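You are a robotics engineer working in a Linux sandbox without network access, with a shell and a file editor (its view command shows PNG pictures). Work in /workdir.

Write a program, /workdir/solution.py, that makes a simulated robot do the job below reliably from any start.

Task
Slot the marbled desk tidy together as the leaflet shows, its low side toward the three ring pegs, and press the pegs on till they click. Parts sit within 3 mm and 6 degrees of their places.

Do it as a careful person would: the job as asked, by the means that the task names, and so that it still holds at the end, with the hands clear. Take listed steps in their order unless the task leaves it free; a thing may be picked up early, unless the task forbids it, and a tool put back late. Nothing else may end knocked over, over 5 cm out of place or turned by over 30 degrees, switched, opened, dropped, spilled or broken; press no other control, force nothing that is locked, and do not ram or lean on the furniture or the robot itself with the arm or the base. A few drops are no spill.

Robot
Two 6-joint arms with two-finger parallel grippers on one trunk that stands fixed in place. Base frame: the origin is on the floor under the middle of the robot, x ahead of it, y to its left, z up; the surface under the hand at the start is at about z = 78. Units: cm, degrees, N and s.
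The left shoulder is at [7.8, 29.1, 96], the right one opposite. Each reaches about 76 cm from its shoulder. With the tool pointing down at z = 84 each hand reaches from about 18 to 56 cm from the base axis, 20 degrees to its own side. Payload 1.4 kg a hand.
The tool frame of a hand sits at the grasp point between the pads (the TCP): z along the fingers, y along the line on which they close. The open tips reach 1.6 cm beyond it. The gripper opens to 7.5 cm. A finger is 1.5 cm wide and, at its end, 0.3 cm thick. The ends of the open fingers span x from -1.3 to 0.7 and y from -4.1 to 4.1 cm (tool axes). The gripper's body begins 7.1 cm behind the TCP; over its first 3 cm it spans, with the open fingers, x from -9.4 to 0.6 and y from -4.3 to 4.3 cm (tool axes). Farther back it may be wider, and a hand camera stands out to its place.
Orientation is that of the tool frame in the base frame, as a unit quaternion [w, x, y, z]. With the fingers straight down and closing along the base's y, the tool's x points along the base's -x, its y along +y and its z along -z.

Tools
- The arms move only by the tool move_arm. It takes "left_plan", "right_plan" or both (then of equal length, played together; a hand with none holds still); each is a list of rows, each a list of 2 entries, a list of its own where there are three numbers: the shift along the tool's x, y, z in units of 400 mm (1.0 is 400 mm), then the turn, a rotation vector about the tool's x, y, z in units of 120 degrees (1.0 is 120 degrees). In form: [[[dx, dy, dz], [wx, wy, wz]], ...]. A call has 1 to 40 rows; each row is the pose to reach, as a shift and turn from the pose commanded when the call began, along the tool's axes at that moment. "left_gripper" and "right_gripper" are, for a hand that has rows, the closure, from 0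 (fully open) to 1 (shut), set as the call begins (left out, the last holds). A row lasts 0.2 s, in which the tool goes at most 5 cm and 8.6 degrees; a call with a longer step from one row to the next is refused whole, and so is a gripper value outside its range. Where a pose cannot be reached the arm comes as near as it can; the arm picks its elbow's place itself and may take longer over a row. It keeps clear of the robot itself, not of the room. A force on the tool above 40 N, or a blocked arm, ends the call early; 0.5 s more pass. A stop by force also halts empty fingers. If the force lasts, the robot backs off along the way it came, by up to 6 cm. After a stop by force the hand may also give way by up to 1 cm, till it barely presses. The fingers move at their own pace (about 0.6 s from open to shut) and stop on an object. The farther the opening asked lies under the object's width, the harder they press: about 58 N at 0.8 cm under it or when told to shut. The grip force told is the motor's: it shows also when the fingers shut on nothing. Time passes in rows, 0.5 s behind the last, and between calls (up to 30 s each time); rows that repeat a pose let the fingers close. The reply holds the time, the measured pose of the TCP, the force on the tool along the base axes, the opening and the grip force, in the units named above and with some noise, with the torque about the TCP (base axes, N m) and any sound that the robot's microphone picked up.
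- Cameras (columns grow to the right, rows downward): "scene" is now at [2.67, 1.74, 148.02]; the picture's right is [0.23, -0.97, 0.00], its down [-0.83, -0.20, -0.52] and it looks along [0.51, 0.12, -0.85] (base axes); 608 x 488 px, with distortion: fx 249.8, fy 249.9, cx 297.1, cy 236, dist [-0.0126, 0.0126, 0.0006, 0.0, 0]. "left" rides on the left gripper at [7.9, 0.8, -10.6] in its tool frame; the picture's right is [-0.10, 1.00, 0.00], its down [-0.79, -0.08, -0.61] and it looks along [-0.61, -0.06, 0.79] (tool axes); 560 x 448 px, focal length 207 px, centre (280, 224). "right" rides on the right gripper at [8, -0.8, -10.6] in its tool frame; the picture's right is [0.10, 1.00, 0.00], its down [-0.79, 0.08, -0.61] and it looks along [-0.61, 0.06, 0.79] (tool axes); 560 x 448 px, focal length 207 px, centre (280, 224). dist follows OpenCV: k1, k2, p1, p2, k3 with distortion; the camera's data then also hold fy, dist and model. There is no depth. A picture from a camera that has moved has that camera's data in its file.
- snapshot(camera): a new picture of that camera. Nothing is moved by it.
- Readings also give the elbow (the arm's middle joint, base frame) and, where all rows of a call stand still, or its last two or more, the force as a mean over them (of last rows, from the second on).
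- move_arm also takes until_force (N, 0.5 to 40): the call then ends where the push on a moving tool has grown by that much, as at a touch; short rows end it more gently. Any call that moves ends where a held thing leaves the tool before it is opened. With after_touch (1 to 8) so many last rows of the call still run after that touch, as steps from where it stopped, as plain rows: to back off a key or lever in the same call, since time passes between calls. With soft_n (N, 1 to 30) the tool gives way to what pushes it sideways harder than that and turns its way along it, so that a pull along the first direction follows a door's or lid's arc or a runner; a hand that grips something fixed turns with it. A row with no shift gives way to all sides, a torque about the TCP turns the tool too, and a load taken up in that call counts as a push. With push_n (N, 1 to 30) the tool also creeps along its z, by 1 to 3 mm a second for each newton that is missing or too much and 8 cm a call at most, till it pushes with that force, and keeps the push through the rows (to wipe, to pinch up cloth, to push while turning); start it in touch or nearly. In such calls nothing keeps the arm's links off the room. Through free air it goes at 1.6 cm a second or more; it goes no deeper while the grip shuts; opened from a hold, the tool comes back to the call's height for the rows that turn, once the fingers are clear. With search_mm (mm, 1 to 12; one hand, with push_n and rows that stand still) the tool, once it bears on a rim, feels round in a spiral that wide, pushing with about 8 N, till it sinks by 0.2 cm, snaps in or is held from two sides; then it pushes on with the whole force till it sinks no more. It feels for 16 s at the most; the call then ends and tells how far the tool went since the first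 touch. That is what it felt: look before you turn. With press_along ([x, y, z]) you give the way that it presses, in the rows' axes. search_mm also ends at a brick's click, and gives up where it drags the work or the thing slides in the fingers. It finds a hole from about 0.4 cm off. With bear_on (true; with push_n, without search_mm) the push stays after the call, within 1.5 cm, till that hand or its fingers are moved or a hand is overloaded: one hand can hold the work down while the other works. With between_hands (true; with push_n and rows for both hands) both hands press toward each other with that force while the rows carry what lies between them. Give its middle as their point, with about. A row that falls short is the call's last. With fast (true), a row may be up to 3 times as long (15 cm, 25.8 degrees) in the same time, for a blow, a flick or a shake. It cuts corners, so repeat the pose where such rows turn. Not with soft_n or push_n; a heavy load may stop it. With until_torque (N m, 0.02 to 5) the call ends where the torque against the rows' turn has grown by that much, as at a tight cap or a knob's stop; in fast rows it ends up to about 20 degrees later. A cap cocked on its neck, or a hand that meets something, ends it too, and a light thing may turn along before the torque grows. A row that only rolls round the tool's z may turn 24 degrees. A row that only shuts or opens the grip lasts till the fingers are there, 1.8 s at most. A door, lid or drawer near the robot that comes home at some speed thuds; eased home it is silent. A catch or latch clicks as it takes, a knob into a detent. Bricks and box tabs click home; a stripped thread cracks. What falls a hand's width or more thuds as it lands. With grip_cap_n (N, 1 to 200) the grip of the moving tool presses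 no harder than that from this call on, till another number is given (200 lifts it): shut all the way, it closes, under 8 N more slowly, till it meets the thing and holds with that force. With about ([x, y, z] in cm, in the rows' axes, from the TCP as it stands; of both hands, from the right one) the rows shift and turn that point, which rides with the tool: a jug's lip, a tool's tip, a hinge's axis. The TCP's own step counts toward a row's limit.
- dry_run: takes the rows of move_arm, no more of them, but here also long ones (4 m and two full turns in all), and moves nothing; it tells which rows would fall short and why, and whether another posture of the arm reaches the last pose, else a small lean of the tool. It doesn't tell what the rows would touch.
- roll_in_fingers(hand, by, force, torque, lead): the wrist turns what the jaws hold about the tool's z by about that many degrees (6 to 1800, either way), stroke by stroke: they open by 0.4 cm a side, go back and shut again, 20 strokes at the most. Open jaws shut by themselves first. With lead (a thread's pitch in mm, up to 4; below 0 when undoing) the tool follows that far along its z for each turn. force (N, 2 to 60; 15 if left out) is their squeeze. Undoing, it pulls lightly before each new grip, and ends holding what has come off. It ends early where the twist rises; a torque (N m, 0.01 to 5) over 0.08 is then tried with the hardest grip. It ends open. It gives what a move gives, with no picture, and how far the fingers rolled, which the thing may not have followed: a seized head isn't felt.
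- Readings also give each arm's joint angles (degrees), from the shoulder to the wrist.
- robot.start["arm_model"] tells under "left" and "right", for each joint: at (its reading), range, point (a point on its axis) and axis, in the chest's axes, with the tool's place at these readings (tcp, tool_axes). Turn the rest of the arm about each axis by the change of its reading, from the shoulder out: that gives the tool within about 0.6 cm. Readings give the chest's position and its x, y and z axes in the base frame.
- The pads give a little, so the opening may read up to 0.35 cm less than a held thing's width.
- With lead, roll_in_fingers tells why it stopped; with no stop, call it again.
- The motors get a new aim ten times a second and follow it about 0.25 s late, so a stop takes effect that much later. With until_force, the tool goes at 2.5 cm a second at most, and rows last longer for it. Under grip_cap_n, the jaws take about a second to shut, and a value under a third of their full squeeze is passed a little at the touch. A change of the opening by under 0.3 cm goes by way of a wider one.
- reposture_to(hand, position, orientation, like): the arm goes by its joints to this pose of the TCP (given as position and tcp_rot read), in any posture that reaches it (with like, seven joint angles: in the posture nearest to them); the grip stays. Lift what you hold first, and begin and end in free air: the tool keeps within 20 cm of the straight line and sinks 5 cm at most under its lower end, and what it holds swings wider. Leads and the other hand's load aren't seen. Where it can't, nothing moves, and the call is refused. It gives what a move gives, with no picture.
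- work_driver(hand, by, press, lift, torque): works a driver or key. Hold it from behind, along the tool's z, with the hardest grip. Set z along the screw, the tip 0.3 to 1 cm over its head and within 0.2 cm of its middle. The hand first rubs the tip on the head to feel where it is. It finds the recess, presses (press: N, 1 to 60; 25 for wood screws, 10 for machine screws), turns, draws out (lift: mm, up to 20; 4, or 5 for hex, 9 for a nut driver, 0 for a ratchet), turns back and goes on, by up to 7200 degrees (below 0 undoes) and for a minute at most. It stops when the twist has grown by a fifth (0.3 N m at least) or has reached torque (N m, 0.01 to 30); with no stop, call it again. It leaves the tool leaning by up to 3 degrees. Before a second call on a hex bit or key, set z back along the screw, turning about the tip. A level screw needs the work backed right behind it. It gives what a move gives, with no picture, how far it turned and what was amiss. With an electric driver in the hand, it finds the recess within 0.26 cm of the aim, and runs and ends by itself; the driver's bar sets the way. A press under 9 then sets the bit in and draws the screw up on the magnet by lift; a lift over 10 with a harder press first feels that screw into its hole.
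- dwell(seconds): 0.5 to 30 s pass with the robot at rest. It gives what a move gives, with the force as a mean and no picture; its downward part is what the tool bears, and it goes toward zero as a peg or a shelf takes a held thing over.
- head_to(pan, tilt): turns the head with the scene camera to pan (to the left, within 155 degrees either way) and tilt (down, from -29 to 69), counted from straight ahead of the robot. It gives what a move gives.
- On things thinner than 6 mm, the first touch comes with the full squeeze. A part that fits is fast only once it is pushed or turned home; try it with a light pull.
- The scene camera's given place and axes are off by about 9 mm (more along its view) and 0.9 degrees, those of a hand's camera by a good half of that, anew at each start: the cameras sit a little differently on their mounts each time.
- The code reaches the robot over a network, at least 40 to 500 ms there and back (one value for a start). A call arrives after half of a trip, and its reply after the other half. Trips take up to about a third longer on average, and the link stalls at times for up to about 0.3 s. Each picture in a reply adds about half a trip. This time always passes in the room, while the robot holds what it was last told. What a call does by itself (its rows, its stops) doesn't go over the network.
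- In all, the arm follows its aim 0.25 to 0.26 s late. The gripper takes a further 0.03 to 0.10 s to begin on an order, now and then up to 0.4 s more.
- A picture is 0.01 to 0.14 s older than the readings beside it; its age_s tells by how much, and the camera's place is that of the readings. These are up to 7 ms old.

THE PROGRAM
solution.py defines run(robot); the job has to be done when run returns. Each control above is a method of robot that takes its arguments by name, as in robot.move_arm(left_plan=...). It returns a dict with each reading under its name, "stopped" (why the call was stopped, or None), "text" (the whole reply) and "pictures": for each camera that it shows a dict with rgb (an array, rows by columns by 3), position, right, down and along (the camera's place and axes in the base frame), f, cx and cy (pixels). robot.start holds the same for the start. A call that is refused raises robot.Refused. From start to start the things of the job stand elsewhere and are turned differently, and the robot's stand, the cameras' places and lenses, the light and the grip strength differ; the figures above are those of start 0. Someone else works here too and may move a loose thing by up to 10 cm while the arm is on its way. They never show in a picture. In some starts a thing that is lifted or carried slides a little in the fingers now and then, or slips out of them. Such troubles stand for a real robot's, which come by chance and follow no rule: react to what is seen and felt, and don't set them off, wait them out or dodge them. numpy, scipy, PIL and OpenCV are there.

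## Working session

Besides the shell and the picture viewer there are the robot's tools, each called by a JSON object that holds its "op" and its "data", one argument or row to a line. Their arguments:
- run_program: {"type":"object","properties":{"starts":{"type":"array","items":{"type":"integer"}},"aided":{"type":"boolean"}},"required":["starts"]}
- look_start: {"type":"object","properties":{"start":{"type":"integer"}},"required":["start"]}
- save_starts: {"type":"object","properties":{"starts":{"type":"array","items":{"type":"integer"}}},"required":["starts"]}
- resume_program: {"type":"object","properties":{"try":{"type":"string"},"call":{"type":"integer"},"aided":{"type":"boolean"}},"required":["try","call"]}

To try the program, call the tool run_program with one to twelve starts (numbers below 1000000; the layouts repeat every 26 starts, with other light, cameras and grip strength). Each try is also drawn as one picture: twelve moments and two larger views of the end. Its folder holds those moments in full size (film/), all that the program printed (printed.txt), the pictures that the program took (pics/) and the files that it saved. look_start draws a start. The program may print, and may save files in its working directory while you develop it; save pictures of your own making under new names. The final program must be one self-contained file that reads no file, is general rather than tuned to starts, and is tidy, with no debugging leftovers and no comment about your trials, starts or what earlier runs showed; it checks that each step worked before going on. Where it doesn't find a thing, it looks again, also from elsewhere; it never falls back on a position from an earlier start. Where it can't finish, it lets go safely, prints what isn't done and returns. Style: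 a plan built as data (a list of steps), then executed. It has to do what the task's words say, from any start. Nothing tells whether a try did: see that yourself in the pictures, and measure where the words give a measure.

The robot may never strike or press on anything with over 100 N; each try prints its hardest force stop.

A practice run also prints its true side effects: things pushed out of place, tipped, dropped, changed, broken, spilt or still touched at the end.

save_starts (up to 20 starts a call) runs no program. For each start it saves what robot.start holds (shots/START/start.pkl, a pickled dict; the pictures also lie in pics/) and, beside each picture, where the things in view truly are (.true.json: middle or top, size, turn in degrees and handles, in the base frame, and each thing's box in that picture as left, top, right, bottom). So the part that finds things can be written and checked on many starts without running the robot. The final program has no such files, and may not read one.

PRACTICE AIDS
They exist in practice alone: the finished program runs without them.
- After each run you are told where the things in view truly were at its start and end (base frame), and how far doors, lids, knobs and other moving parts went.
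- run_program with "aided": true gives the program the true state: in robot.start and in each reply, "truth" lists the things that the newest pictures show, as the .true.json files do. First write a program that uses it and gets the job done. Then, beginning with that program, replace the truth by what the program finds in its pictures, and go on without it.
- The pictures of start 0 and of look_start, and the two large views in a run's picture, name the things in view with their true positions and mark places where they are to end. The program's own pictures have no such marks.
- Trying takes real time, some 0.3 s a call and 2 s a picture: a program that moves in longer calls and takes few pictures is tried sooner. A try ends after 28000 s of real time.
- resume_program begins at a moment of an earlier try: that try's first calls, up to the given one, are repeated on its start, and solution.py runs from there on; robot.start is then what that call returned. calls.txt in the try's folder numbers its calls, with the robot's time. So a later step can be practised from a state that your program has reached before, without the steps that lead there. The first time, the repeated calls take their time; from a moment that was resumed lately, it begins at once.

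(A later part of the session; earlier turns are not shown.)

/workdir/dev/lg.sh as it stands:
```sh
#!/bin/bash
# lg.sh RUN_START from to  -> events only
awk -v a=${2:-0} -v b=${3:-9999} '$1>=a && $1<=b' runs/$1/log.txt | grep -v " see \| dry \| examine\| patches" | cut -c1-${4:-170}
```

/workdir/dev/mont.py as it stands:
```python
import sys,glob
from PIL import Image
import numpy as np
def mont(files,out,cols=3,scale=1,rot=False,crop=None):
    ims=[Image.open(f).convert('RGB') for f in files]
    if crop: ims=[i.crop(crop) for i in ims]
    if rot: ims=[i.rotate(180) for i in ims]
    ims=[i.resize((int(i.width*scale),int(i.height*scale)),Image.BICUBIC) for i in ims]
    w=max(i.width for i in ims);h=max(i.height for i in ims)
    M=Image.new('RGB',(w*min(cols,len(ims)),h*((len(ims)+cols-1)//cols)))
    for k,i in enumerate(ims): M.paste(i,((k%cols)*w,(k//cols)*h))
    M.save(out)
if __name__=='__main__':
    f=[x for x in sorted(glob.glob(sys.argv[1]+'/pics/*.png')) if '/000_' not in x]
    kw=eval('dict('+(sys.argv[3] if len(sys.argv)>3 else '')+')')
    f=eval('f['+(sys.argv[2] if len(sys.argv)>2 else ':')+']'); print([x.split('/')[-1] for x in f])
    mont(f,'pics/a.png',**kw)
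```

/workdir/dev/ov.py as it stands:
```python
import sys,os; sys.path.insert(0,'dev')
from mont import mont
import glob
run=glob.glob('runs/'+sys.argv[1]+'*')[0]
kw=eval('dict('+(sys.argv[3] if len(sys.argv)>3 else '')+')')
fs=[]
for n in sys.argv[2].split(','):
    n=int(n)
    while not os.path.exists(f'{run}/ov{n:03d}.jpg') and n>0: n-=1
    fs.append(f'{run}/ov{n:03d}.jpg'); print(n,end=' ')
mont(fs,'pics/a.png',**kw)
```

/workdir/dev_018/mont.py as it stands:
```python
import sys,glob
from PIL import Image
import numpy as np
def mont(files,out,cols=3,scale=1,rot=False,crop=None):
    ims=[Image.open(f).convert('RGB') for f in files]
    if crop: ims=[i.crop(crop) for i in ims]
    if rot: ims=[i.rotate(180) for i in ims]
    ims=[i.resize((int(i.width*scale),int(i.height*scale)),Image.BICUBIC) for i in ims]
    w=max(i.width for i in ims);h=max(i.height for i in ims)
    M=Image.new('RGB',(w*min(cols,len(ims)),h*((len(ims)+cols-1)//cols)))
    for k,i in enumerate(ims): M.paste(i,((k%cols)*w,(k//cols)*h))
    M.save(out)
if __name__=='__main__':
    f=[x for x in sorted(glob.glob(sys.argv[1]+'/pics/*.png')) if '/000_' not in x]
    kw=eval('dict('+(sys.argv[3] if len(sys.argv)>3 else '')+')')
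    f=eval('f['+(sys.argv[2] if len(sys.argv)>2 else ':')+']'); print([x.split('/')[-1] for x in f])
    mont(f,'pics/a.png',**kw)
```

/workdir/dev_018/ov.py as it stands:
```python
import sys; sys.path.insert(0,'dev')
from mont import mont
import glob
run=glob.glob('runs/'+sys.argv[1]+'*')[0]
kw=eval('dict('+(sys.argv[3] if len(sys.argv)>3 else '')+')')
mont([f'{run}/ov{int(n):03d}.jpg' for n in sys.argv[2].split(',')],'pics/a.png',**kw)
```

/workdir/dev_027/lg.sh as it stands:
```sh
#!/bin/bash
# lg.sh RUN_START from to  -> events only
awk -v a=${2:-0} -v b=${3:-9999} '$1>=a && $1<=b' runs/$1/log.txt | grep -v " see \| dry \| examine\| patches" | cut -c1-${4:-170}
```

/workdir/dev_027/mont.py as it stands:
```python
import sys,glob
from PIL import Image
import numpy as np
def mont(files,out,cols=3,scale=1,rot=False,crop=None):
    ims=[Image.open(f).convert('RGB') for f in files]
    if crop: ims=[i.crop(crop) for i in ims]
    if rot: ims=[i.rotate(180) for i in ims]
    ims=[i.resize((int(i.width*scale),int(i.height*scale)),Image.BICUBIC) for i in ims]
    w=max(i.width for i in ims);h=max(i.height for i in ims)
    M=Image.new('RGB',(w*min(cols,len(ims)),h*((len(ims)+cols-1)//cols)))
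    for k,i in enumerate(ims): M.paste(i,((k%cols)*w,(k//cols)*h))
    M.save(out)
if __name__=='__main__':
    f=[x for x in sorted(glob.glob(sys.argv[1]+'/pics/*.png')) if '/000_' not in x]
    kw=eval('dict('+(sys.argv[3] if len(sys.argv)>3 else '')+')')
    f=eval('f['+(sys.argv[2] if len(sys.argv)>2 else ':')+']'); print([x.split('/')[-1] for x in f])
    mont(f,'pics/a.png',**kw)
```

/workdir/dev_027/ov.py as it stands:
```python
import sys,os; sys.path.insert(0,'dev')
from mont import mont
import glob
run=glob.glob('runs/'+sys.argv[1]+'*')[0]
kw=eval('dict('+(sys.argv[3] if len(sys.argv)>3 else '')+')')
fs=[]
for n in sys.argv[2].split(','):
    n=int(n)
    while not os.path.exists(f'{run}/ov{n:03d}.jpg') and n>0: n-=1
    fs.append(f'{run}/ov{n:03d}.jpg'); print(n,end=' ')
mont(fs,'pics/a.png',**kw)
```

{"op": "run_program", "data": {
  "starts": [81,82,83,85,86,91,95,96,97,98,102,103]
}}

```text
start 81: the program ran to its end; ended at 692 s after 465 calls; force stops 1, the hardest at 44 N; side effects: none; picture: runs/028_start81/film.png
truly, at the start (base frame, cm): tidy base middle [47.0, 23.4, 79.2], turned -107.0 degrees; long panel middle [38.5, -5.9, 81.7], turned 0.0 degrees; long panel middle [38.5, -14.7, 82.5], turned 0.0 degrees; long panel middle [38.5, 2.9, 83.2], turned 0.0 degrees; cross panel middle [38.5, 7.3, 83.1], turned 0.0 degrees; cross panel middle [38.5, -1.5, 83.1], turned 0.0 degrees; cross panel middle [38.5, -10.3, 83.1], turned 180.0 degrees; cross panel middle [38.5, -19.1, 83.1], turned 0.0 degrees; ring peg middle [27.2, -18.5, 79.1], turned -140.0 degrees; ring peg middle [49.8, -18.9, 79.1], turned -49.0 degrees; ring peg middle [26.9, -25.1, 79.1], turned 147.0 degrees; panel board middle [38.5, -8.5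, 79.4], turned -90.0 degrees; baking paper middle [63.0, -19.1, 78.2], its own corners [[50.7, -2.6, 78.5], [50.7, -35.6, 78.0], [75.2, -35.7, 78.2], [75.2, -2.7, 78.6]], 100% lying open; heart charm middle [60.1, 6.1, 78.5], turned -90.0 degrees; rose charm middle [61.5, 11.5, 78.5], turned -90.0 degrees; baking paper middle [65.9, -19.3, 78.2], its own corners [[51.6, -4.6, 78.3], [55.9, -37.3, 78.1], [80.2, -34.1, 78.2], [75.9, -1.4, 78.6]], 100% lying open
truly, at the end (base frame, cm): tidy base middle [41.0, 24.5, 79.1], turned -127.0 degrees; long panel middle [38.6, 26.3, 81.7], turned 53.0 degrees; long panel middle [42.0, 23.8, 82.5], turned 53.0 degrees; long panel middle [45.3, 21.3, 83.2], turned 53.0 degrees; cross panel middle [43.3, 25.5, 83.8], turned -37.0 degrees; cross panel middle [38.0, 18.5, 83.8], turned -37.0 degrees; cross panel middle [40.6, 22.0, 83.8], turned -37.0 degrees; cross panel middle [46.0, 29.1, 83.8], turned -37.0 degrees; ring peg middle [33.5, 24.6, 80.7], turned -104.0 degrees; ring peg middle [36.1, 28.2, 80.7], turned -15.0 degrees; ring peg middle [38.8, 31.7, 80.7], turned 179.0 degrees; dial middle [52.5, -61.0, 82.8], turned to 0.0 degrees (shut 0.0, open 355.0); panel board middle [39.2, -9.5, 79.4], turned -91.0 degrees; kitchen timer middle [52.5, -61.0, 79.7], turned -90.0 degrees; bottle top middle [55.2, 39.9, 79.1], turned -67.0 degrees; steel beaker middle [64.5, -43.2, 81.5], turned -90.0 degrees
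truly, parts that move: dial turns from 0 (shut) to 355 (open) degrees: 0 at the start, 0 to 0 on the way, 0 at the end
  the left arm fell short
done 465

start 82: the program ran to its end; ended at 302 s after 193 calls; force stops 0; side effects: none; picture: runs/028_start82/film.png
truly, at the start (base frame, cm): tidy base middle [45.6, 28.1, 79.2], turned -166.0 degrees; long panel middle [34.6, -2.2, 81.7], turned 1.0 degrees; long panel middle [34.7, -11.0, 82.5], turned 1.0 degrees; long panel middle [34.5, 6.6, 83.2], turned 1.0 degrees; cross panel middle [34.4, 11.0, 83.1], turned 1.0 degrees; cross panel middle [34.5, 2.2, 83.1], turned 1.0 degrees; cross panel middle [34.6, -6.6, 83.1], turned -179.0 degrees; cross panel middle [34.7, -15.4, 83.1], turned 1.0 degrees; ring peg middle [27.1, -20.8, 80.0], turned -91.0 degrees; ring peg middle [31.3, -19.5, 80.0], turned 98.0 degrees; ring peg middle [49.4, 4.8, 79.1], turned -18.0 degrees; panel board middle [34.6, -4.8, 79.4], turned -89.0 degrees; heart charm middle [60.1, 11.1, 78.5], turned -90.0 degrees; rose charm middle [61.5, 16.5, 78.5], turned -90.0 degrees; star charm middle [65.1, 12.2, 78.4], turned -90.0 degrees; baking paper middle [63.0, -14.1, 78.2], its own corners [[50.7, 2.4, 78.5], [50.7, -30.6, 78.0], [75.2, -30.7, 78.2], [75.2, 2.3, 78.6]], 100% lying open
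truly, at the end (base frame, cm): tidy base middle [41.0, 29.0, 79.1], turned 134.0 degrees; long panel middle [43.2, 31.1, 81.7], turned -45.0 degrees; long panel middle [40.1, 28.1, 82.5], turned -46.0 degrees; long panel middle [37.1, 25.2, 83.2], turned -46.0 degrees; cross panel middle [34.4, 11.0, 83.1], turned 1.0 degrees; cross panel middle [34.5, 2.2, 83.1], turned 1.0 degrees; cross panel middle [34.5, 6.5, 83.1], turned -179.0 degrees; cross panel middle [34.7, -15.4, 83.1], turned 1.0 degrees; ring peg middle [27.1, -20.8, 80.0], turned -91.0 degrees; ring peg middle [31.3, -19.5, 80.0], turned 98.0 degrees; ring peg middle [49.4, 4.8, 79.1], turned -18.0 degrees; dial middle [52.5, -56.0, 82.8], turned to 0.0 degrees (shut 0.0, open 355.0); kitchen timer middle [52.5, -56.0, 79.7], turned -90.0 degrees; panel board middle [34.6, -4.8, 79.4], turned -89.0 degrees; bottle top middle [55.2, 44.9, 79.1], turned -67.0 degrees; steel beaker middle [64.5, -38.2, 81.5], turned -90.0 degrees
truly, parts that move: dial turns from 0 (shut) to 355 (open) degrees: 0 at the start, 0 to 0 on the way, 0 at the end; kitchen scale tare button slides from 0 (shut) to 2 (open) mm: -0 at the start, -0 to -0 on the way, -0 at the end
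  the teal panel is not seen between the fingers
  the pink panel does not stand where it was put
  the pink panel is lost
  the pink panel is lost
  the pink panel is lost
  the pink panel is lost
NOT DONE slot in the first inner cross panel

start 83: the program ran to its end; ended at 1029 s after 566 calls; force stops 0; side effects: none; picture: runs/028_start83/film.png
truly, at the start (base frame, cm): tidy base middle [46.4, 24.6, 79.1], turned 101.0 degrees; long panel middle [48.5, -10.9, 81.7], turned 0.0 degrees; long panel middle [48.5, -19.7, 82.5], turned 0.0 degrees; long panel middle [48.5, -2.1, 83.2], turned 0.0 degrees; cross panel middle [48.5, 2.3, 83.1], turned 0.0 degrees; cross panel middle [48.5, -6.5, 83.1], turned 0.0 degrees; cross panel middle [48.5, -15.3, 83.1], turned 180.0 degrees; cross panel middle [48.5, -24.1, 83.1], turned 0.0 degrees; ring peg middle [59.7, -18.8, 79.1], turned 34.0 degrees; ring peg middle [37.0, -18.8, 79.1], turned 142.0 degrees; ring peg middle [51.4, -27.4, 80.0], turned -76.0 degrees; panel board middle [48.5, -13.5, 79.4], turned -90.0 degrees
truly, at the end (base frame, cm): tidy base middle [47.4, 19.6, 79.1], turned -133.0 degrees; long panel middle [45.2, 21.7, 81.7], turned 47.0 degrees; long panel middle [48.3, 18.8, 82.5], turned 47.0 degrees; long panel middle [51.4, 16.0, 83.2], turned 47.0 degrees; cross panel middle [49.9, 20.4, 83.8], turned -43.0 degrees; cross panel middle [43.9, 14.0, 83.8], turned -43.0 degrees; cross panel middle [46.8, 17.2, 83.8], turned -43.0 degrees; cross panel middle [52.8, 23.7, 83.8], turned -43.0 degrees; ring peg middle [45.9, 27.0, 80.8], turned 63.0 degrees; ring peg middle [42.9, 23.8, 80.7], turned 159.0 degrees; ring peg middle [39.9, 20.5, 80.7],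 turned -39.0 degrees; panel board middle [48.6, -13.6, 79.4], turned -90.0 degrees; bottle top middle [65.2, 34.9, 79.1], turned -67.0 degrees
done 566

start 85: the program ran to its end; ended at 929 s after 568 calls; force stops 0; side effects: none; picture: runs/028_start85/film.png
truly, at the start (base frame, cm): tidy base middle [47.2, 21.4, 79.1], turned 153.0 degrees; long panel middle [48.5, -10.9, 81.7], turned 0.0 degrees; long panel middle [48.5, -19.7, 82.5], turned 0.0 degrees; long panel middle [48.5, -2.1, 83.2], turned 0.0 degrees; cross panel middle [48.5, 2.3, 83.1], turned 0.0 degrees; cross panel middle [48.5, -6.5, 83.1], turned 0.0 degrees; cross panel middle [48.5, -15.3, 83.1], turned 180.0 degrees; cross panel middle [48.5, -24.1, 83.1], turned 0.0 degrees; ring peg middle [35.8, -12.0, 79.1], turned 9.0 degrees; ring peg middle [37.5, -21.4, 79.1], turned -164.0 degrees; ring peg middle [37.4, -28.7, 79.1], turned 104.0 degrees; panel board middle [48.5, -13.5, 79.4], turned -90.0 degrees
truly, at the end (base frame, cm): tidy base middle [47.3, 19.4, 79.1], turned -132.0 degrees; long panel middle [45.1, 21.4, 81.7], turned 48.0 degrees; long panel middle [48.2, 18.6, 82.5], turned 48.0 degrees; long panel middle [51.3, 15.8, 83.2], turned 48.0 degrees; cross panel middle [49.7, 20.3, 83.8], turned -42.0 degrees; cross panel middle [43.8, 13.7, 83.8], turned -42.0 degrees; cross panel middle [46.7, 17.0, 83.8], turned -42.0 degrees; cross panel middle [52.6, 23.5, 83.8], turned -42.0 degrees; ring peg middle [45.7, 26.8, 80.7], turned 23.0 degrees; ring peg middle [42.8, 23.5, 80.7], turned -140.0 degrees; ring peg middle [39.8, 20.2, 80.7], turned 119.0 degrees; panel board middle [48.8, -13.5, 79.4], turned -90.0 degrees; bottle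 top middle [65.2, 34.9, 79.1], turned -67.0 degrees
  the orange peg is not where it was
done 568

start 86: the program ran to its end; ended at 933 s after 640 calls; force stops 0; side effects: none; picture: runs/028_start86/film.png
truly, at the start (base frame, cm): tidy base middle [45.3, 12.4, 79.1], turned 113.0 degrees; long panel middle [42.4, -19.1, 81.7], turned 2.0 degrees; long panel middle [42.7, -27.9, 82.5], turned 2.0 degrees; long panel middle [42.0, -10.3, 83.2], turned 2.0 degrees; cross panel middle [41.9, -5.9, 83.1], turned 2.0 degrees; cross panel middle [42.2, -14.7, 83.1], turned 2.0 degrees; cross panel middle [42.5, -23.5, 83.1], turned -178.0 degrees; cross panel middle [42.8, -32.3, 83.1], turned 2.0 degrees; ring peg middle [54.1, -13.2, 79.1], turned 105.0 degrees; ring peg middle [34.4, -24.4, 80.0], turned 125.0 degrees; ring peg middle [50.9, -21.9, 80.0], turned -45.0 degrees; panel board middle [42.5, -21.7, 79.4], turned -88.0 degrees; baking paper middle [68.0, -29.1, 78.2], its own corners [[55.7, -12.6, 78.5], [55.7, -45.6, 78.0], [80.2, -45.7, 78.2], [80.2, -12.7, 78.6]], 100% lying open; baking paper middle [70.9, -29.3, 78.2], its own corners [[56.6, -14.6, 78.3], [60.9, -47.3, 78.1], [85.2, -44.1, 78.2], [80.9, -11.4, 78.6]], 100% lying open; baking paper middle [70.8, -31.2, 78.1], its own corners [[59.2, -14.3, 78.1], [57.9, -47.2, 78.0], [82.4, -48.2, 78.1], [83.7, -15.2, 78.1]], 100% lying open; heart charm middle [65.1, -3.9, 78.5], turned -90.0 degrees
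truly, at the end (base frame, cm): tidy base middle [41.2, 10.9, 79.1], turned -147.0 degrees; long panel middle [39.6, 13.5, 81.7], turned 33.0 degrees; long panel middle [41.9, 10.0, 82.5], turned 33.0 degrees; long panel middle [44.2, 6.4, 83.2], turned 33.0 degrees; cross panel middle [43.8, 11.2, 83.8], turned -57.0 degrees; cross panel middle [36.4, 6.4, 83.8], turned -58.0 degrees; cross panel middle [40.0, 8.8, 83.8], turned -58.0 degrees; cross panel middle [47.5, 13.5, 83.8], turned -57.0 degrees; ring peg middle [41.6, 18.5, 80.8], turned 117.0 degrees; ring peg middle [37.9, 16.1, 80.7], turned 138.0 degrees; ring peg middle [34.2, 13.7, 80.7], turned -49.0 degrees; panel board middle [42.5, -21.7, 79.4], turned -88.0 degrees; bottle top middle [60.2, 29.9, 79.1], turned -67.0 degrees; rose charm middle [66.5, 1.5, 78.5], turned -90.0 degrees; heart charm middle [65.1, -3.9, 78.5], turned -90.0 degrees; baking paper middle [68.0, -29.1, 78.2], its own corners [[55.7, -12.6, 78.5], [55.7, -45.6, 78.0], [80.2, -45.7, 78.2], [80.2, -12.7, 78.6]], 100% lying open
  the orange peg is not where it was
done 640

start 91: the program ran to its end; ended at 705 s after 408 calls; force stops 0; side effects: dt front on the floor; dt cross3 on the floor; dt cross1 does not stay where it was left; dt middle does not stay where it was left; picture: runs/028_start91/film.png
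truly, at the start (base frame, cm): tidy base middle [42.2, 31.3, 79.1], turned 73.0 degrees; long panel middle [40.7, -8.8, 81.7], turned 2.0 degrees; long panel middle [41.0, -17.5, 82.5], turned 2.0 degrees; long panel middle [40.4, 0.0, 83.2], turned 2.0 degrees; cross panel middle [40.2, 4.4, 83.1], turned 2.0 degrees; cross panel middle [40.5, -4.4, 83.1], turned 2.0 degrees; cross panel middle [40.9, -13.1, 83.1], turned -178.0 degrees; cross panel middle [41.2, -21.9, 83.1], turned 2.0 degrees; ring peg middle [36.3, -24.8, 80.0], turned -10.0 degrees; ring peg middle [50.6, -20.9, 80.0], turned 59.0 degrees; ring peg middle [45.3, 11.4, 79.1], turned -174.0 degrees; panel board middle [40.8, -11.3, 79.4], turned -88.0 degrees; dial middle [57.5, -61.0, 82.8], turned to 0.0 degrees (shut 0.0, open 355.0); kitchen timer middle [57.5, -61.0, 79.7], turned -90.0 degrees; bottle top middle [60.2, 39.9, 79.1], turned -67.0 degrees; rose charm middle [66.5, 11.5, 78.5], turned -90.0 degrees
truly, at the end (base frame, cm): tidy base middle [40.3, 21.6, 79.1], turned -133.0 degrees; long panel middle [27.9, 0.0, 0.2], turned 124.0 degrees; long panel middle [20.0, 3.7, 6.9], turned 95.0 degrees; long panel middle [13.3, 12.3, 8.9], turned 99.0 degrees; cross panel middle [23.6, 5.5, 9.9], turned 97.0 degrees; cross panel middle [24.6, -3.5, 9.9], turned 102.0 degrees; cross panel middle [23.9, 1.0, 9.9], turned 96.0 degrees; cross panel middle [20.8, 10.4, 7.6], turned -113.0 degrees; ring peg middle [36.3, -24.8, 80.0], turned -10.0 degrees; ring peg middle [50.5, -20.9, 80.0], turned 59.0 degrees; ring peg middle [38.8, 29.0, 80.8], turned 128.0 degrees; panel board middle [40.8, -11.4, 79.4], turned -88.0 degrees; kitchen timer middle [57.5, -61.0, 79.7], turned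 -90.0 degrees; bottle top middle [60.2, 39.9, 79.1], turned -67.0 degrees; rose charm middle [66.5, 11.5, 78.5], turned -90.0 degrees; steel beaker middle [69.5, -43.2, 81.5], turned -90.0 degrees
truly, parts that move: dial turns from 0 (shut) to 355 (open) degrees: 0 at the start, 0 to 0 on the way, 0 at the end
  the base is not where it was
  the base is not to be seen
  the base is not to be seen
  the base is not to be seen
  the base is not to be seen
  the base is not to be seen
  the base is not to be seen
NOT DONE press on the purple peg

start 95: the program ran to its end; ended at 849 s after 598 calls; force stops 0; side effects: none; picture: runs/028_start95/film.png
truly, at the start (base frame, cm): tidy base middle [51.3, 10.6, 79.1], turned 160.0 degrees; long panel middle [50.0, -19.4, 81.7], turned 1.0 degrees; long panel middle [50.2, -28.2, 82.5], turned 1.0 degrees; long panel middle [49.8, -10.6, 83.2], turned 1.0 degrees; cross panel middle [49.7, -6.2, 83.1], turned 1.0 degrees; cross panel middle [49.9, -15.0, 83.1], turned 1.0 degrees; cross panel middle [50.1, -23.8, 83.1], turned -179.0 degrees; cross panel middle [50.3, -32.6, 83.1], turned 1.0 degrees; ring peg middle [36.9, -22.4, 79.1], turned 82.0 degrees; ring peg middle [59.1, -22.7, 80.0], turned 12.0 degrees; ring peg middle [37.6, -30.5, 79.1], turned 0.0 degrees; panel board middle [50.1, -22.0, 79.4], turned -89.0 degrees
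truly, at the end (base frame, cm): tidy base middle [48.2, 10.9, 79.1], turned -142.0 degrees; long panel middle [46.4, 13.3, 81.7], turned 38.0 degrees; long panel middle [49.1, 9.9, 82.5], turned 38.0 degrees; long panel middle [51.6, 6.7, 83.2], turned 38.0 degrees; cross panel middle [50.8, 11.3, 83.8], turned -52.0 degrees; cross panel middle [43.9, 5.9, 83.8], turned -52.0 degrees; cross panel middle [47.3, 8.6, 83.8], turned -52.0 degrees; cross panel middle [54.2, 14.0, 83.8], turned -51.0 degrees; ring peg middle [41.0, 13.0, 80.8], turned 91.0 degrees; ring peg middle [44.4, 15.7, 80.7], turned 28.0 degrees; ring peg middle [47.9, 18.4, 80.7], turned 36.0 degrees; panel board middle [50.1, -22.0, 79.4], turned -89.0 degrees
  the orange peg is not where it was
done 598

start 96: the program ran to its end; ended at 838 s after 437 calls; force stops 0; side effects: none; picture: runs/028_start96/film.png
truly, at the start (base frame, cm): tidy base middle [43.2, 31.1, 79.1], turned -70.0 degrees; long panel middle [40.5, 2.2, 81.7], turned 1.0 degrees; long panel middle [40.6, -6.6, 82.5], turned 1.0 degrees; long panel middle [40.4, 11.0, 83.2], turned 1.0 degrees; cross panel middle [40.3, 15.4, 83.1], turned 1.0 degrees; cross panel middle [40.5, 6.6, 83.1], turned 1.0 degrees; cross panel middle [40.6, -2.2, 83.1], turned -179.0 degrees; cross panel middle [40.7, -11.0, 83.1], turned 1.0 degrees; ring peg middle [48.7, -9.7, 80.0], turned 88.0 degrees; ring peg middle [53.4, -14.5, 79.1], turned -60.0 degrees; ring peg middle [48.3, -16.1, 80.0], turned -5.0 degrees; panel board middle [40.6, -0.4, 79.4], turned -89.0 degrees; dial middle [57.5, -56.0, 82.8], turned to 0.0 degrees (shut 0.0, open 355.0); kitchen timer middle [57.5, -56.0, 79.7], turned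 -90.0 degrees; rose charm middle [66.5, 16.5, 78.5], turned -90.0 degrees; heart charm middle [65.1, 11.1, 78.5], turned -90.0 degrees
truly, at the end (base frame, cm): tidy base middle [41.0, 32.7, 79.1], turned -114.0 degrees; long panel middle [38.3, 33.9, 81.7], turned 66.0 degrees; long panel middle [42.1, 32.2, 82.5], turned 66.0 degrees; long panel middle [45.9, 30.4, 83.2], turned 66.0 degrees; cross panel middle [43.0, 34.2, 83.8], turned -24.0 degrees; cross panel middle [39.4, 26.2, 83.8], turned -24.0 degrees; cross panel middle [41.2, 30.2, 83.8], turned -24.0 degrees; cross panel middle [44.8, 38.2, 83.8], turned -24.0 degrees; ring peg middle [37.2, 39.2, 80.7], turned 107.0 degrees; ring peg middle [35.4, 35.2, 80.8], turned 14.0 degrees; ring peg middle [33.6, 31.2, 80.8], turned 17.0 degrees; dial middle [57.5, -56.0, 82.8], turned to 0.0 degrees (shut 0.0, open 355.0); panel board middle [40.6, -0.4, 79.4], turned -89.0 degrees; kitchen timer middle [57.5, -56.0, 79.7], turned -90.0 degrees; bottle top middle [60.2, 44.9, 79.1], turned -67.0 degrees; bottle top middle [60.2, 48.7, 79.1], turned -90.0 degrees
truly, parts that move: dial turns from 0 (shut) to 355 (open) degrees: 0 at the start, 0 to 0 on the way, 0 at the end; kitchen scale tare button slides from 0 (shut) to 2 (open) mm: -0 at the start, -0 to -0 on the way, -0 at the end
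done 437

start 97: the program ran to its end; ended at 447 s after 249 calls; force stops 0; side effects: none; picture: runs/028_start97/film.png
truly, at the start (base frame, cm): tidy base middle [41.1, 39.8, 79.1], turned 57.0 degrees; long panel middle [42.7, 4.0, 81.7], turned -3.0 degrees; long panel middle [42.3, -4.8, 82.5], turned -3.0 degrees; long panel middle [43.2, 12.8, 83.2], turned -3.0 degrees; cross panel middle [43.4, 17.2, 83.1], turned -3.0 degrees; cross panel middle [43.0, 8.4, 83.1], turned -3.0 degrees; cross panel middle [42.5, -0.4, 83.1], turned 177.0 degrees; cross panel middle [42.1, -9.2, 83.1], turned -3.0 degrees; ring peg middle [31.1, 2.2, 78.8], turned 89.0 degrees; ring peg middle [54.1, 4.2, 79.1], turned -83.0 degrees; ring peg middle [38.5, -15.2, 80.0], turned 13.0 degrees; dial middle [57.5, -51.0, 82.8], turned to 0.0 degrees (shut 0.0, open 355.0); panel board middle [42.6, 1.4, 79.4], turned -93.0 degrees; kitchen timer middle [57.5, -51.0, 79.7], turned -90.0 degrees; rose charm middle [66.5, 21.5, 78.5], turned -90.0 degrees; heart charm middle [65.1, 16.1, 78.5], turned -90.0 degrees
truly, at the end (base frame, cm): tidy base middle [43.2, 34.9, 79.1], turned 142.0 degrees; long panel middle [45.1, 37.2, 81.7], turned -38.0 degrees; long panel middle [42.5, 33.9, 82.5], turned -38.0 degrees; long panel middle [39.9, 30.6, 83.2], turned -38.0 degrees; cross panel middle [43.4, 17.2, 83.1], turned -3.0 degrees; cross panel middle [43.0, 8.4, 83.1], turned -3.0 degrees; cross panel middle [43.2, 12.8, 83.1], turned 177.0 degrees; cross panel middle [42.1, -9.2, 83.1], turned -3.0 degrees; ring peg middle [31.1, 2.2, 78.8], turned 89.0 degrees; ring peg middle [54.1, 4.2, 79.1], turned -83.0 degrees; ring peg middle [38.5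, -15.2, 80.0], turned 13.0 degrees; dial middle [57.5, -51.0, 82.8], turned to 0.0 degrees (shut 0.0, open 355.0); kitchen timer middle [57.5, -51.0, 79.7], turned -90.0 degrees; panel board middle [42.6, 1.4, 79.4], turned -93.0 degrees; kitchen scale tare button middle [63.9, -52.0, 79.9], slid to -0.0 (shut 0.0, open 0.2); bottle top middle [60.2, 49.9, 79.1], turned -67.0 degrees
truly, parts that move: dial turns from 0 (shut) to 355 (open) degrees: 0 at the start, 0 to 0 on the way, 0 at the end; kitchen scale tare button slides from 0 (shut) to 2 (open) mm: -0 at the start, -0 to -0 on the way, -0 at the end
  the teal panel is not seen between the fingers
  the teal panel is not seen between the fingers
  the teal panel is not seen between the fingers
  the teal panel is not seen between the fingers
  the teal panel is not seen between the fingers
  the teal panel is not seen between the fingers
NOT DONE slot in the first inner cross panel

start 98: the program ran to its end; ended at 925 s after 550 calls; force stops 0; side effects: none; picture: runs/028_start98/film.png
truly, at the start (base frame, cm): tidy base middle [44.3, 27.7, 79.1], turned -93.0 degrees; long panel middle [45.9, -6.7, 81.7], turned -1.0 degrees; long panel middle [45.7, -15.5, 82.5], turned -1.0 degrees; long panel middle [46.1, 2.1, 83.2], turned -1.0 degrees; cross panel middle [46.2, 6.5, 83.1], turned -1.0 degrees; cross panel middle [46.0, -2.3, 83.1], turned -1.0 degrees; cross panel middle [45.8, -11.1, 83.1], turned 179.0 degrees; cross panel middle [45.6, -19.9, 83.1], turned -1.0 degrees; ring peg middle [59.0, -14.1, 79.1], turned -77.0 degrees; ring peg middle [46.5, -24.7, 80.0], turned -133.0 degrees; ring peg middle [37.4, -20.1, 80.0], turned -141.0 degrees; panel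 board middle [45.8, -9.3, 79.4], turned -91.0 degrees; dial middle [62.5, -61.0, 82.8], turned to 0.0 degrees (shut 0.0, open 355.0)
truly, at the end (base frame, cm): tidy base middle [45.6, 23.5, 79.1], turned -128.0 degrees; long panel middle [43.3, 25.4, 81.7], turned 52.0 degrees; long panel middle [46.6, 22.8, 82.5], turned 52.0 degrees; long panel middle [49.9, 20.3, 83.2], turned 52.0 degrees; cross panel middle [48.0, 24.5, 83.8], turned -38.0 degrees; cross panel middle [42.6, 17.6, 83.8], turned -38.0 degrees; cross panel middle [45.3, 21.0, 83.8], turned -38.0 degrees; cross panel middle [50.7, 28.0, 83.8], turned -38.0 degrees; ring peg middle [43.5, 30.8, 80.7], turned -50.0 degrees; ring peg middle [40.8, 27.3, 80.8], turned -119.0 degrees; ring peg middle [38.1, 23.8, 80.8], turned -103.0 degrees; panel board middle [45.8, -9.3, 79.4], turned -91.0 degrees; dial middle [62.5, -61.0, 82.8], turned to 0.0 degrees (shut 0.0, open 355.0); kitchen timer middle [62.5, -61.0, 79.7], turned -90.0 degrees
truly, parts that move: dial turns from 0 (shut) to 355 (open) degrees: 0 at the start, 0 to 0 on the way, 0 at the end
  the orange peg is not where it was
done 550

start 102: the program ran to its end; ended at 889 s after 554 calls; force stops 0; side effects: none; picture: runs/028_start102/film.png
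truly, at the start (base frame, cm): tidy base middle [46.9, 29.0, 79.1], turned 151.0 degrees; long panel middle [47.8, -6.5, 81.7], turned 0.0 degrees; long panel middle [47.7, -15.3, 82.5], turned 0.0 degrees; long panel middle [47.9, 2.3, 83.2], turned 0.0 degrees; cross panel middle [47.9, 6.7, 83.1], turned 0.0 degrees; cross panel middle [47.8, -2.1, 83.1], turned 0.0 degrees; cross panel middle [47.8, -10.9, 83.1], turned 180.0 degrees; cross panel middle [47.7, -19.7, 83.1], turned 0.0 degrees; ring peg middle [59.0, -23.0, 78.8], turned -95.0 degrees; ring peg middle [59.2, -5.3, 79.1], turned -149.0 degrees; ring peg middle [35.1, -12.5, 79.1], turned 129.0 degrees; panel board middle [47.8, -9.1, 79.4], turned -90.0 degrees; dial middle [62.5, -61.0, 82.8], turned to 0.0 degrees (shut 0.0, open 355.0); kitchen timer middle [62.5, -61.0, 79.7], turned -90.0 degrees
truly, at the end (base frame, cm): tidy base middle [47.5, 23.5, 79.1], turned -127.0 degrees; long panel middle [45.2, 25.3, 81.7], turned 53.0 degrees; long panel middle [48.5, 22.8, 82.5], turned 53.0 degrees; long panel middle [51.9, 20.3, 83.2], turned 53.0 degrees; cross panel middle [49.9, 24.6, 83.8], turned -37.0 degrees; cross panel middle [44.6, 17.5, 83.8], turned -37.0 degrees; cross panel middle [47.2, 21.1, 83.8], turned -37.0 degrees; cross panel middle [52.5, 28.1, 83.8], turned -37.0 degrees; ring peg middle [40.0, 23.7, 80.8], turned 20.0 degrees; ring peg middle [42.6, 27.2, 80.7], turned -129.0 degrees; ring peg middle [45.3, 30.8, 80.8], turned 148.0 degrees; panel board middle [47.8, -9.1, 79.4], turned -90.0 degrees; dial middle [62.5, -61.0, 82.8], turned to 0.0 degrees (shut 0.0, open 355.0); kitchen timer middle [62.5, -61.0, 79.7], turned -90.0 degrees; bottle top middle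 [65.2, 39.9, 79.1], turned -67.0 degrees
truly, parts that move: dial turns from 0 (shut) to 355 (open) degrees: 0 at the start, 0 to 0 on the way, 0 at the end
done 554

start 103: the program ran to its end; ended at 264 s after 180 calls; force stops 0; side effects: none; picture: runs/028_start103/film.png
truly, at the start (base frame, cm): tidy base middle [46.7, 29.8, 79.1], turned -169.0 degrees; long panel middle [49.4, -2.2, 81.7], turned 0.0 degrees; long panel middle [49.4, -11.0, 82.5], turned 0.0 degrees; long panel middle [49.5, 6.6, 83.2], turned 0.0 degrees; cross panel middle [49.6, 11.0, 83.1], turned 0.0 degrees; cross panel middle [49.5, 2.2, 83.1], turned 0.0 degrees; cross panel middle [49.4, -6.6, 83.1], turned 180.0 degrees; cross panel middle [49.3, -15.4, 83.1], turned 0.0 degrees; ring peg middle [39.9, -21.7, 80.0], turned 31.0 degrees; ring peg middle [35.3, -16.0, 79.1], turned -126.0 degrees; ring peg middle [36.1, -9.0, 79.1], turned -23.0 degrees; panel board middle [49.4, -4.8, 79.4], turned -90.0 degrees
truly, at the end (base frame, cm): tidy base middle [48.4, 28.9, 79.1], turned 135.0 degrees; long panel middle [50.6, 31.0, 81.7], turned -44.0 degrees; long panel middle [47.6, 28.0, 82.5], turned -44.0 degrees; long panel middle [45.1, 25.4, 83.2], turned -45.0 degrees; cross panel middle [49.5, 11.6, 83.1], turned 0.0 degrees; cross panel middle [49.4, 2.8, 83.1], turned 0.0 degrees; cross panel middle [37.8, 17.3, 83.4], turned -45.0 degrees; cross panel middle [49.3, -14.8, 83.1], turned 0.0 degrees; ring peg middle [39.9, -21.2, 80.0], turned 31.0 degrees; ring peg middle [35.3, -16.0, 79.1], turned -126.0 degrees; ring peg middle [36.1, -9.0, 79.1], turned -23.0 degrees; panel board middle [49.4, -4.2, 79.4], turned -90.0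 degrees; bottle top middle [65.2, 39.9, 79.1], turned -67.0 degrees; heart charm middle [70.1, 6.1, 78.5], turned -90.0 degrees; bottle top middle [65.2, 43.7, 79.1], turned -90.0 degrees; rose charm middle [71.5, 11.5, 78.5], turned -90.0 degrees
truly, parts that move: dial turns from 0 (shut) to 355 (open) degrees: 0 at the start, 0 to 0 on the way, 0 at the end
  a long panel has tipped over
  no slot is within reach
  no slot is within reach
  no slot is within reach
  no slot is within reach
  no slot is within reach
NOT DONE slot in the first inner cross panel
  no slot is within reach
  no slot is within reach
  no slot is within reach
  no slot is within reach
  no slot is within reach
  no slot is within reach
```

```bash
cd /workdir; dev/lg.sh 028_start91 290 395 200 | head -50; ls runs/028_start91/film
```

```text
294  468 gripped 0.43 55.5 [-1.5  0.8  1.2]
309  490 down 7.2 [ 0.02  0.15  7.29  0.34 -0.    0.1 ] [-0.3  0.2  1.6]
311  492 down 5.7 [-0.07  0.06  5.67  0.07 -0.19  0.15] [-0.1 -0.5  0.8]
313  494 down 4.2 [-0.12 -0.01  4.07 -0.28  0.13  0.1 ] [-2.7  0.4 -1.3]
315  497 down 2.8 [ 0.05  0.04  2.92  0.03 -0.14 -0.  ] [-0.7 -0.1  3.1]
317  499 down 1.6 [ 0.03  0.01  1.62 -0.12 -0.16  0.04] [2.6 0.9 1.2]
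319  502 down -0.15 [-0.03 -0.01  0.08 -0.06 -0.18  0.13] [-1.7  1.5  6.9]
325  509 INSPECT teal panel [-0.01 -0.01  0.04  0.13 -0.21  0.02]
325  509 ===== 8 fit_peg [0, -25]
334  531 choose left orange peg [('1.00', 28)] [48.2  10.97 78.  ] 0.0
344  541 gripped 1.68 55.6 [-2.7  1.2  2. ]
356  555 hover [-0.    0.02  0.84 -0.    0.07  0.03]
357  557    REPLY None ['heard: snap']
358  557 touch [ 0.01 -0.05  0.12 -0.08  0.27  0.04] [-0.6  0.4  7.6]
362  566 SURPRISE [ 0.73 -0.96 -0.08 -0.03  0.    0.15]
362  566 TROUBLE the base is not where it was
364  571 ===== 9 fit_peg [1, -25]
365  571 choose left base [('0.29', 96), ('0.11', 37), ('0.09', 34), ('0.14', 45), ('0.26', 46), ('0.17', 37)] [41.   22.03 79.5 ] -130.0
367  577 choose left base [('0.27', 65), ('0.09', 21), ('0.16', 33), ('0.25', 42), ('0.07', 13), ('0.08', 17)] [41.   22.02 79.5 ] -135.0
369  583 choose left base [('0.16', 29), ('0.07', 12), ('0.07', 13), ('0.07', 17), ('0.07', 19), ('0.09', 19)] [44.75 16.76 79.5 ] 140.0
371  589 choose left base [('0.24', 86), ('0.09', 27), ('0.07', 25), ('0.06', 25), ('0.10', 28), ('0.23', 41)] [41.   22.01 79.5 ] -130.0
371  589 TROUBLE the base is not to be seen
372  589 choose left base [('0.23', 85), ('0.09', 27), ('0.06', 24), ('0.07', 25), ('0.10', 28), ('0.09', 24)] [41.   22.01 79.5 ] -130.0
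374  598 choose left base [('0.25', 61), ('0.10', 21), ('0.09', 22), ('0.11', 20), ('0.11', 24), ('0.08', 21)] [41.   22.01 79.5 ] -130.0
376  604 choose left base [('0.08', 15), ('0.17', 40), ('0.20', 54), ('0.14', 36), ('0.07', 15), ('0.05', 9)] [41.   22.01 79.5 ] -135.0
377  609    REPLY None ['heard: thud, thud, thud, thud']
378  609 choose left base [('0.24', 89), ('0.09', 25), ('0.07', 26), ('0.08', 24), ('0.06', 24), ('0.05', 21)] [41.   22.01 79.5 ] -130.0
378  609 TROUBLE the base is not to be seen
379  609 choose left base [('0.24', 88), ('0.07', 25), ('0.09', 25), ('0.08', 23), ('0.06', 22), ('0.08', 25)] [41.   22.01 79.5 ] -130.0
381  620 choose left base [('0.28', 69), ('0.20', 50), ('0.25', 42), ('0.26', 70), ('0.09', 18), ('0.07', 14)] [41.   22.01 79.5 ] -130.0
383  625 choose left base [('0.22', 56), ('0.17', 29), ('0.21', 34), ('0.14', 40), ('0.26', 30), ('0.14', 32)] [41.   22.01 79.5 ] -135.0
385  631 choose left base [('0.25', 87), ('0.08', 23), ('0.08', 25), ('0.08', 23), ('0.06', 23), ('0.08', 27)] [41.   22.01 79.5 ] -130.0
385  631 TROUBLE the base is not to be seen
386  631 choose left base [('0.25', 87), ('0.09', 25), ('0.09', 24), ('0.07', 26), ('0.07', 26), ('0.09', 26)] [41.  22.  79.5] -130.0
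388  642 choose left base [('0.28', 68), ('0.20', 50), ('0.06', 13), ('0.26', 70), ('0.08', 16), ('0.25', 41)] [41.  22.  79.5] -130.0
390  647 choose left base [('0.23', 58), ('0.22', 36), ('0.17', 29), ('0.15', 44), ('0.15', 33), ('0.05', 12)] [41.  22.  79.5] -135.0
392  653 choose left base [('0.24', 84), ('0.07', 27), ('0.08', 23), ('0.06', 23), ('0.08', 22), ('0.07', 23)] [41.  22.  79.5] -130.0
392  653 TROUBLE the base is not to be seen
393  653 choose left base [('0.24', 84), ('0.07', 27), ('0.08', 23), ('0.06', 22), ('0.08', 22), ('0.08', 24)] [41.  22.  79.5] -130.0
395  663 choose left base [('0.28', 69), ('0.20', 51), ('0.26', 70), ('0.26', 44), ('0.08', 15), ('0.08', 16)] [41.  22.  79.5] -130.0
00_0s.png
01_24s.png
02_68s.png
03_99s.png
04_127s.png
05_179s.png
06_226s.png
07_323s.png
08_403s.png
09_497s.png
10_676s.png
11_705s.png
```

View /workdir/runs/028_start91/film.png

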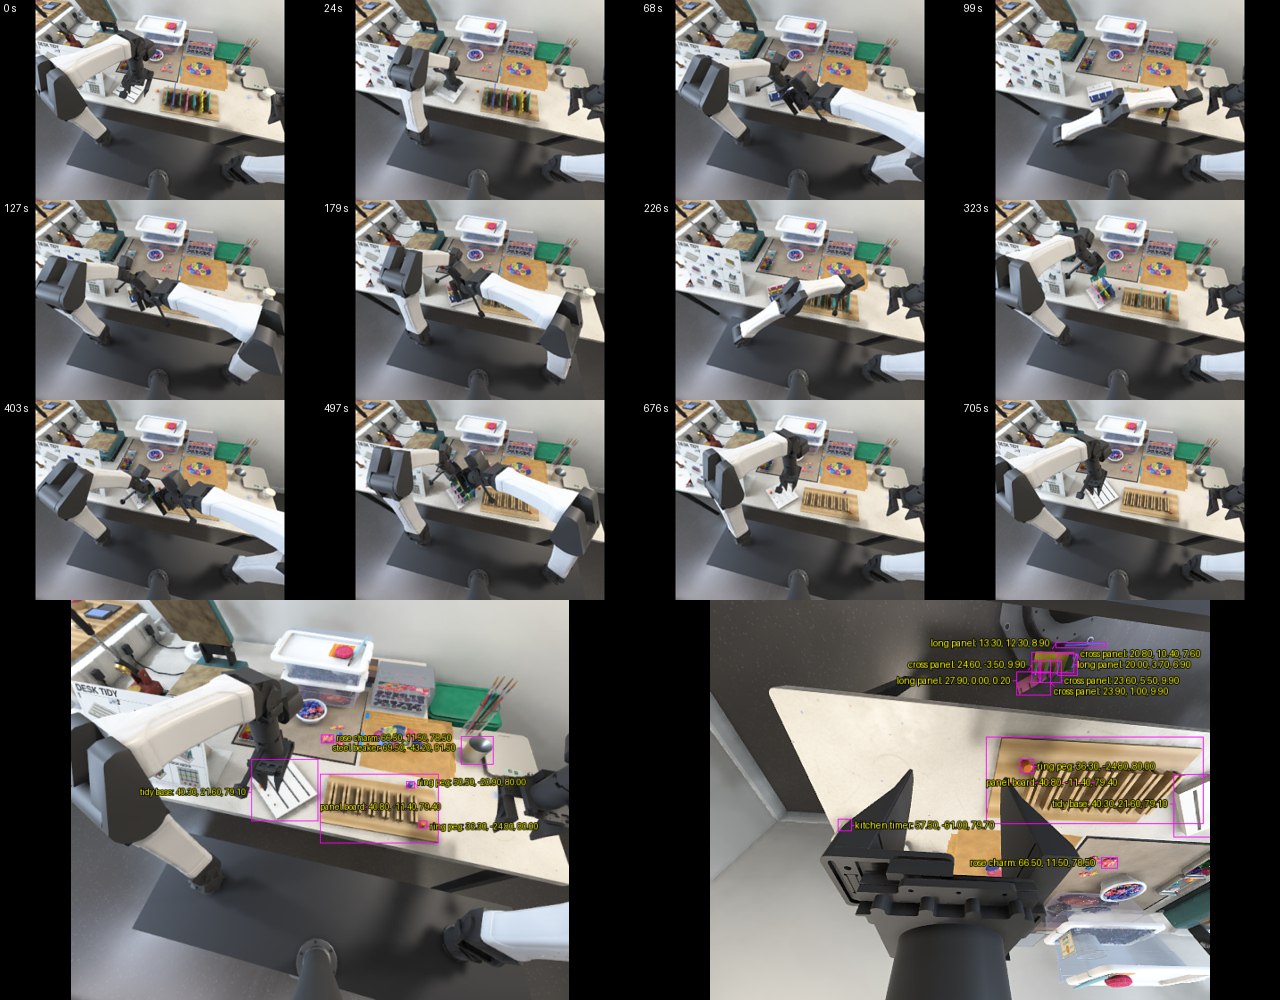

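```bash
cd /workdir && awk '$1>=350 && $1<=365' runs/028_start91/log.txt | cut -c1-160; sed -n 355,366p runs/028_start91/calls.txt | cut -c1-260; python3 dev/ov.py 028_start91 355,358,361,365,367,369 'cols=3,scale=0.55'
```

```text
350  550 see left base 0.86 233 [ 0.19  0.04 -0.02  0.05  0.01 -0.21]
350  550 see left orange peg 0.88 14 [ 0.   -0.   -0.    0.    0.01  0.  ]
352  551 see left base 0.78 199 [-0.    0.04  0.05  0.08  0.01 -0.05]
352  551 see left orange peg 1.00 16 [-0.   -0.    0.02  0.    0.06  0.  ]
356  555 hover [-0.    0.02  0.84 -0.    0.07  0.03]
357  557    REPLY None ['heard: snap']
358  557 see left base 0.74 178 [-0.04 -0.01 -0.04  0.02  0.01 -0.12]
358  557 see left orange peg 1.00 16 [-0.01 -0.01  0.01  0.01  0.    0.  ]
358  557 touch [ 0.01 -0.05  0.12 -0.08  0.27  0.04] [-0.6  0.4  7.6]
361  566 see left base 0.24 64 [-0.12 -0.05  0.17 -0.06  0.07  0.42]
361  566 see left base 0.24 64 [-0.13 -0.08  0.19 -0.14  0.15  0.53]
362  566 SURPRISE [ 0.73 -0.96 -0.08 -0.03  0.    0.15]
362  566 see left base 0.22 60 [-0.12 -0.05  0.18 -0.12  0.08  0.54]
362  566 see left base 0.22 60 [-0.12 -0.05  0.18 -0.12  0.09  0.55]
362  566 TROUBLE the base is not where it was
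364  571 ===== 9 fit_peg [1, -25]
365  571 see left rack 0.09 6 [-0.08  0.07  0.03  0.01  0.03 -0.03]
365  571 choose left base [('0.29', 96), ('0.11', 37), ('0.09', 34), ('0.14', 45), ('0.26', 46), ('0.17', 37)] [41.   22.03 79.5 ] -130.0
355 554.3 s move_arm
356 555.1 s move_arm
357 557.2 s move_arm
358 557.3 s snapshot
359 564.2 s move_arm
360 565.9 s move_arm
361 566.0 s snapshot
362 567.0 s snapshot
363 569.6 s move_arm
364 570.9 s move_arm
365 571.0 s snapshot
366 577.4 s move_arm
352 358 361 365 367 369 
```

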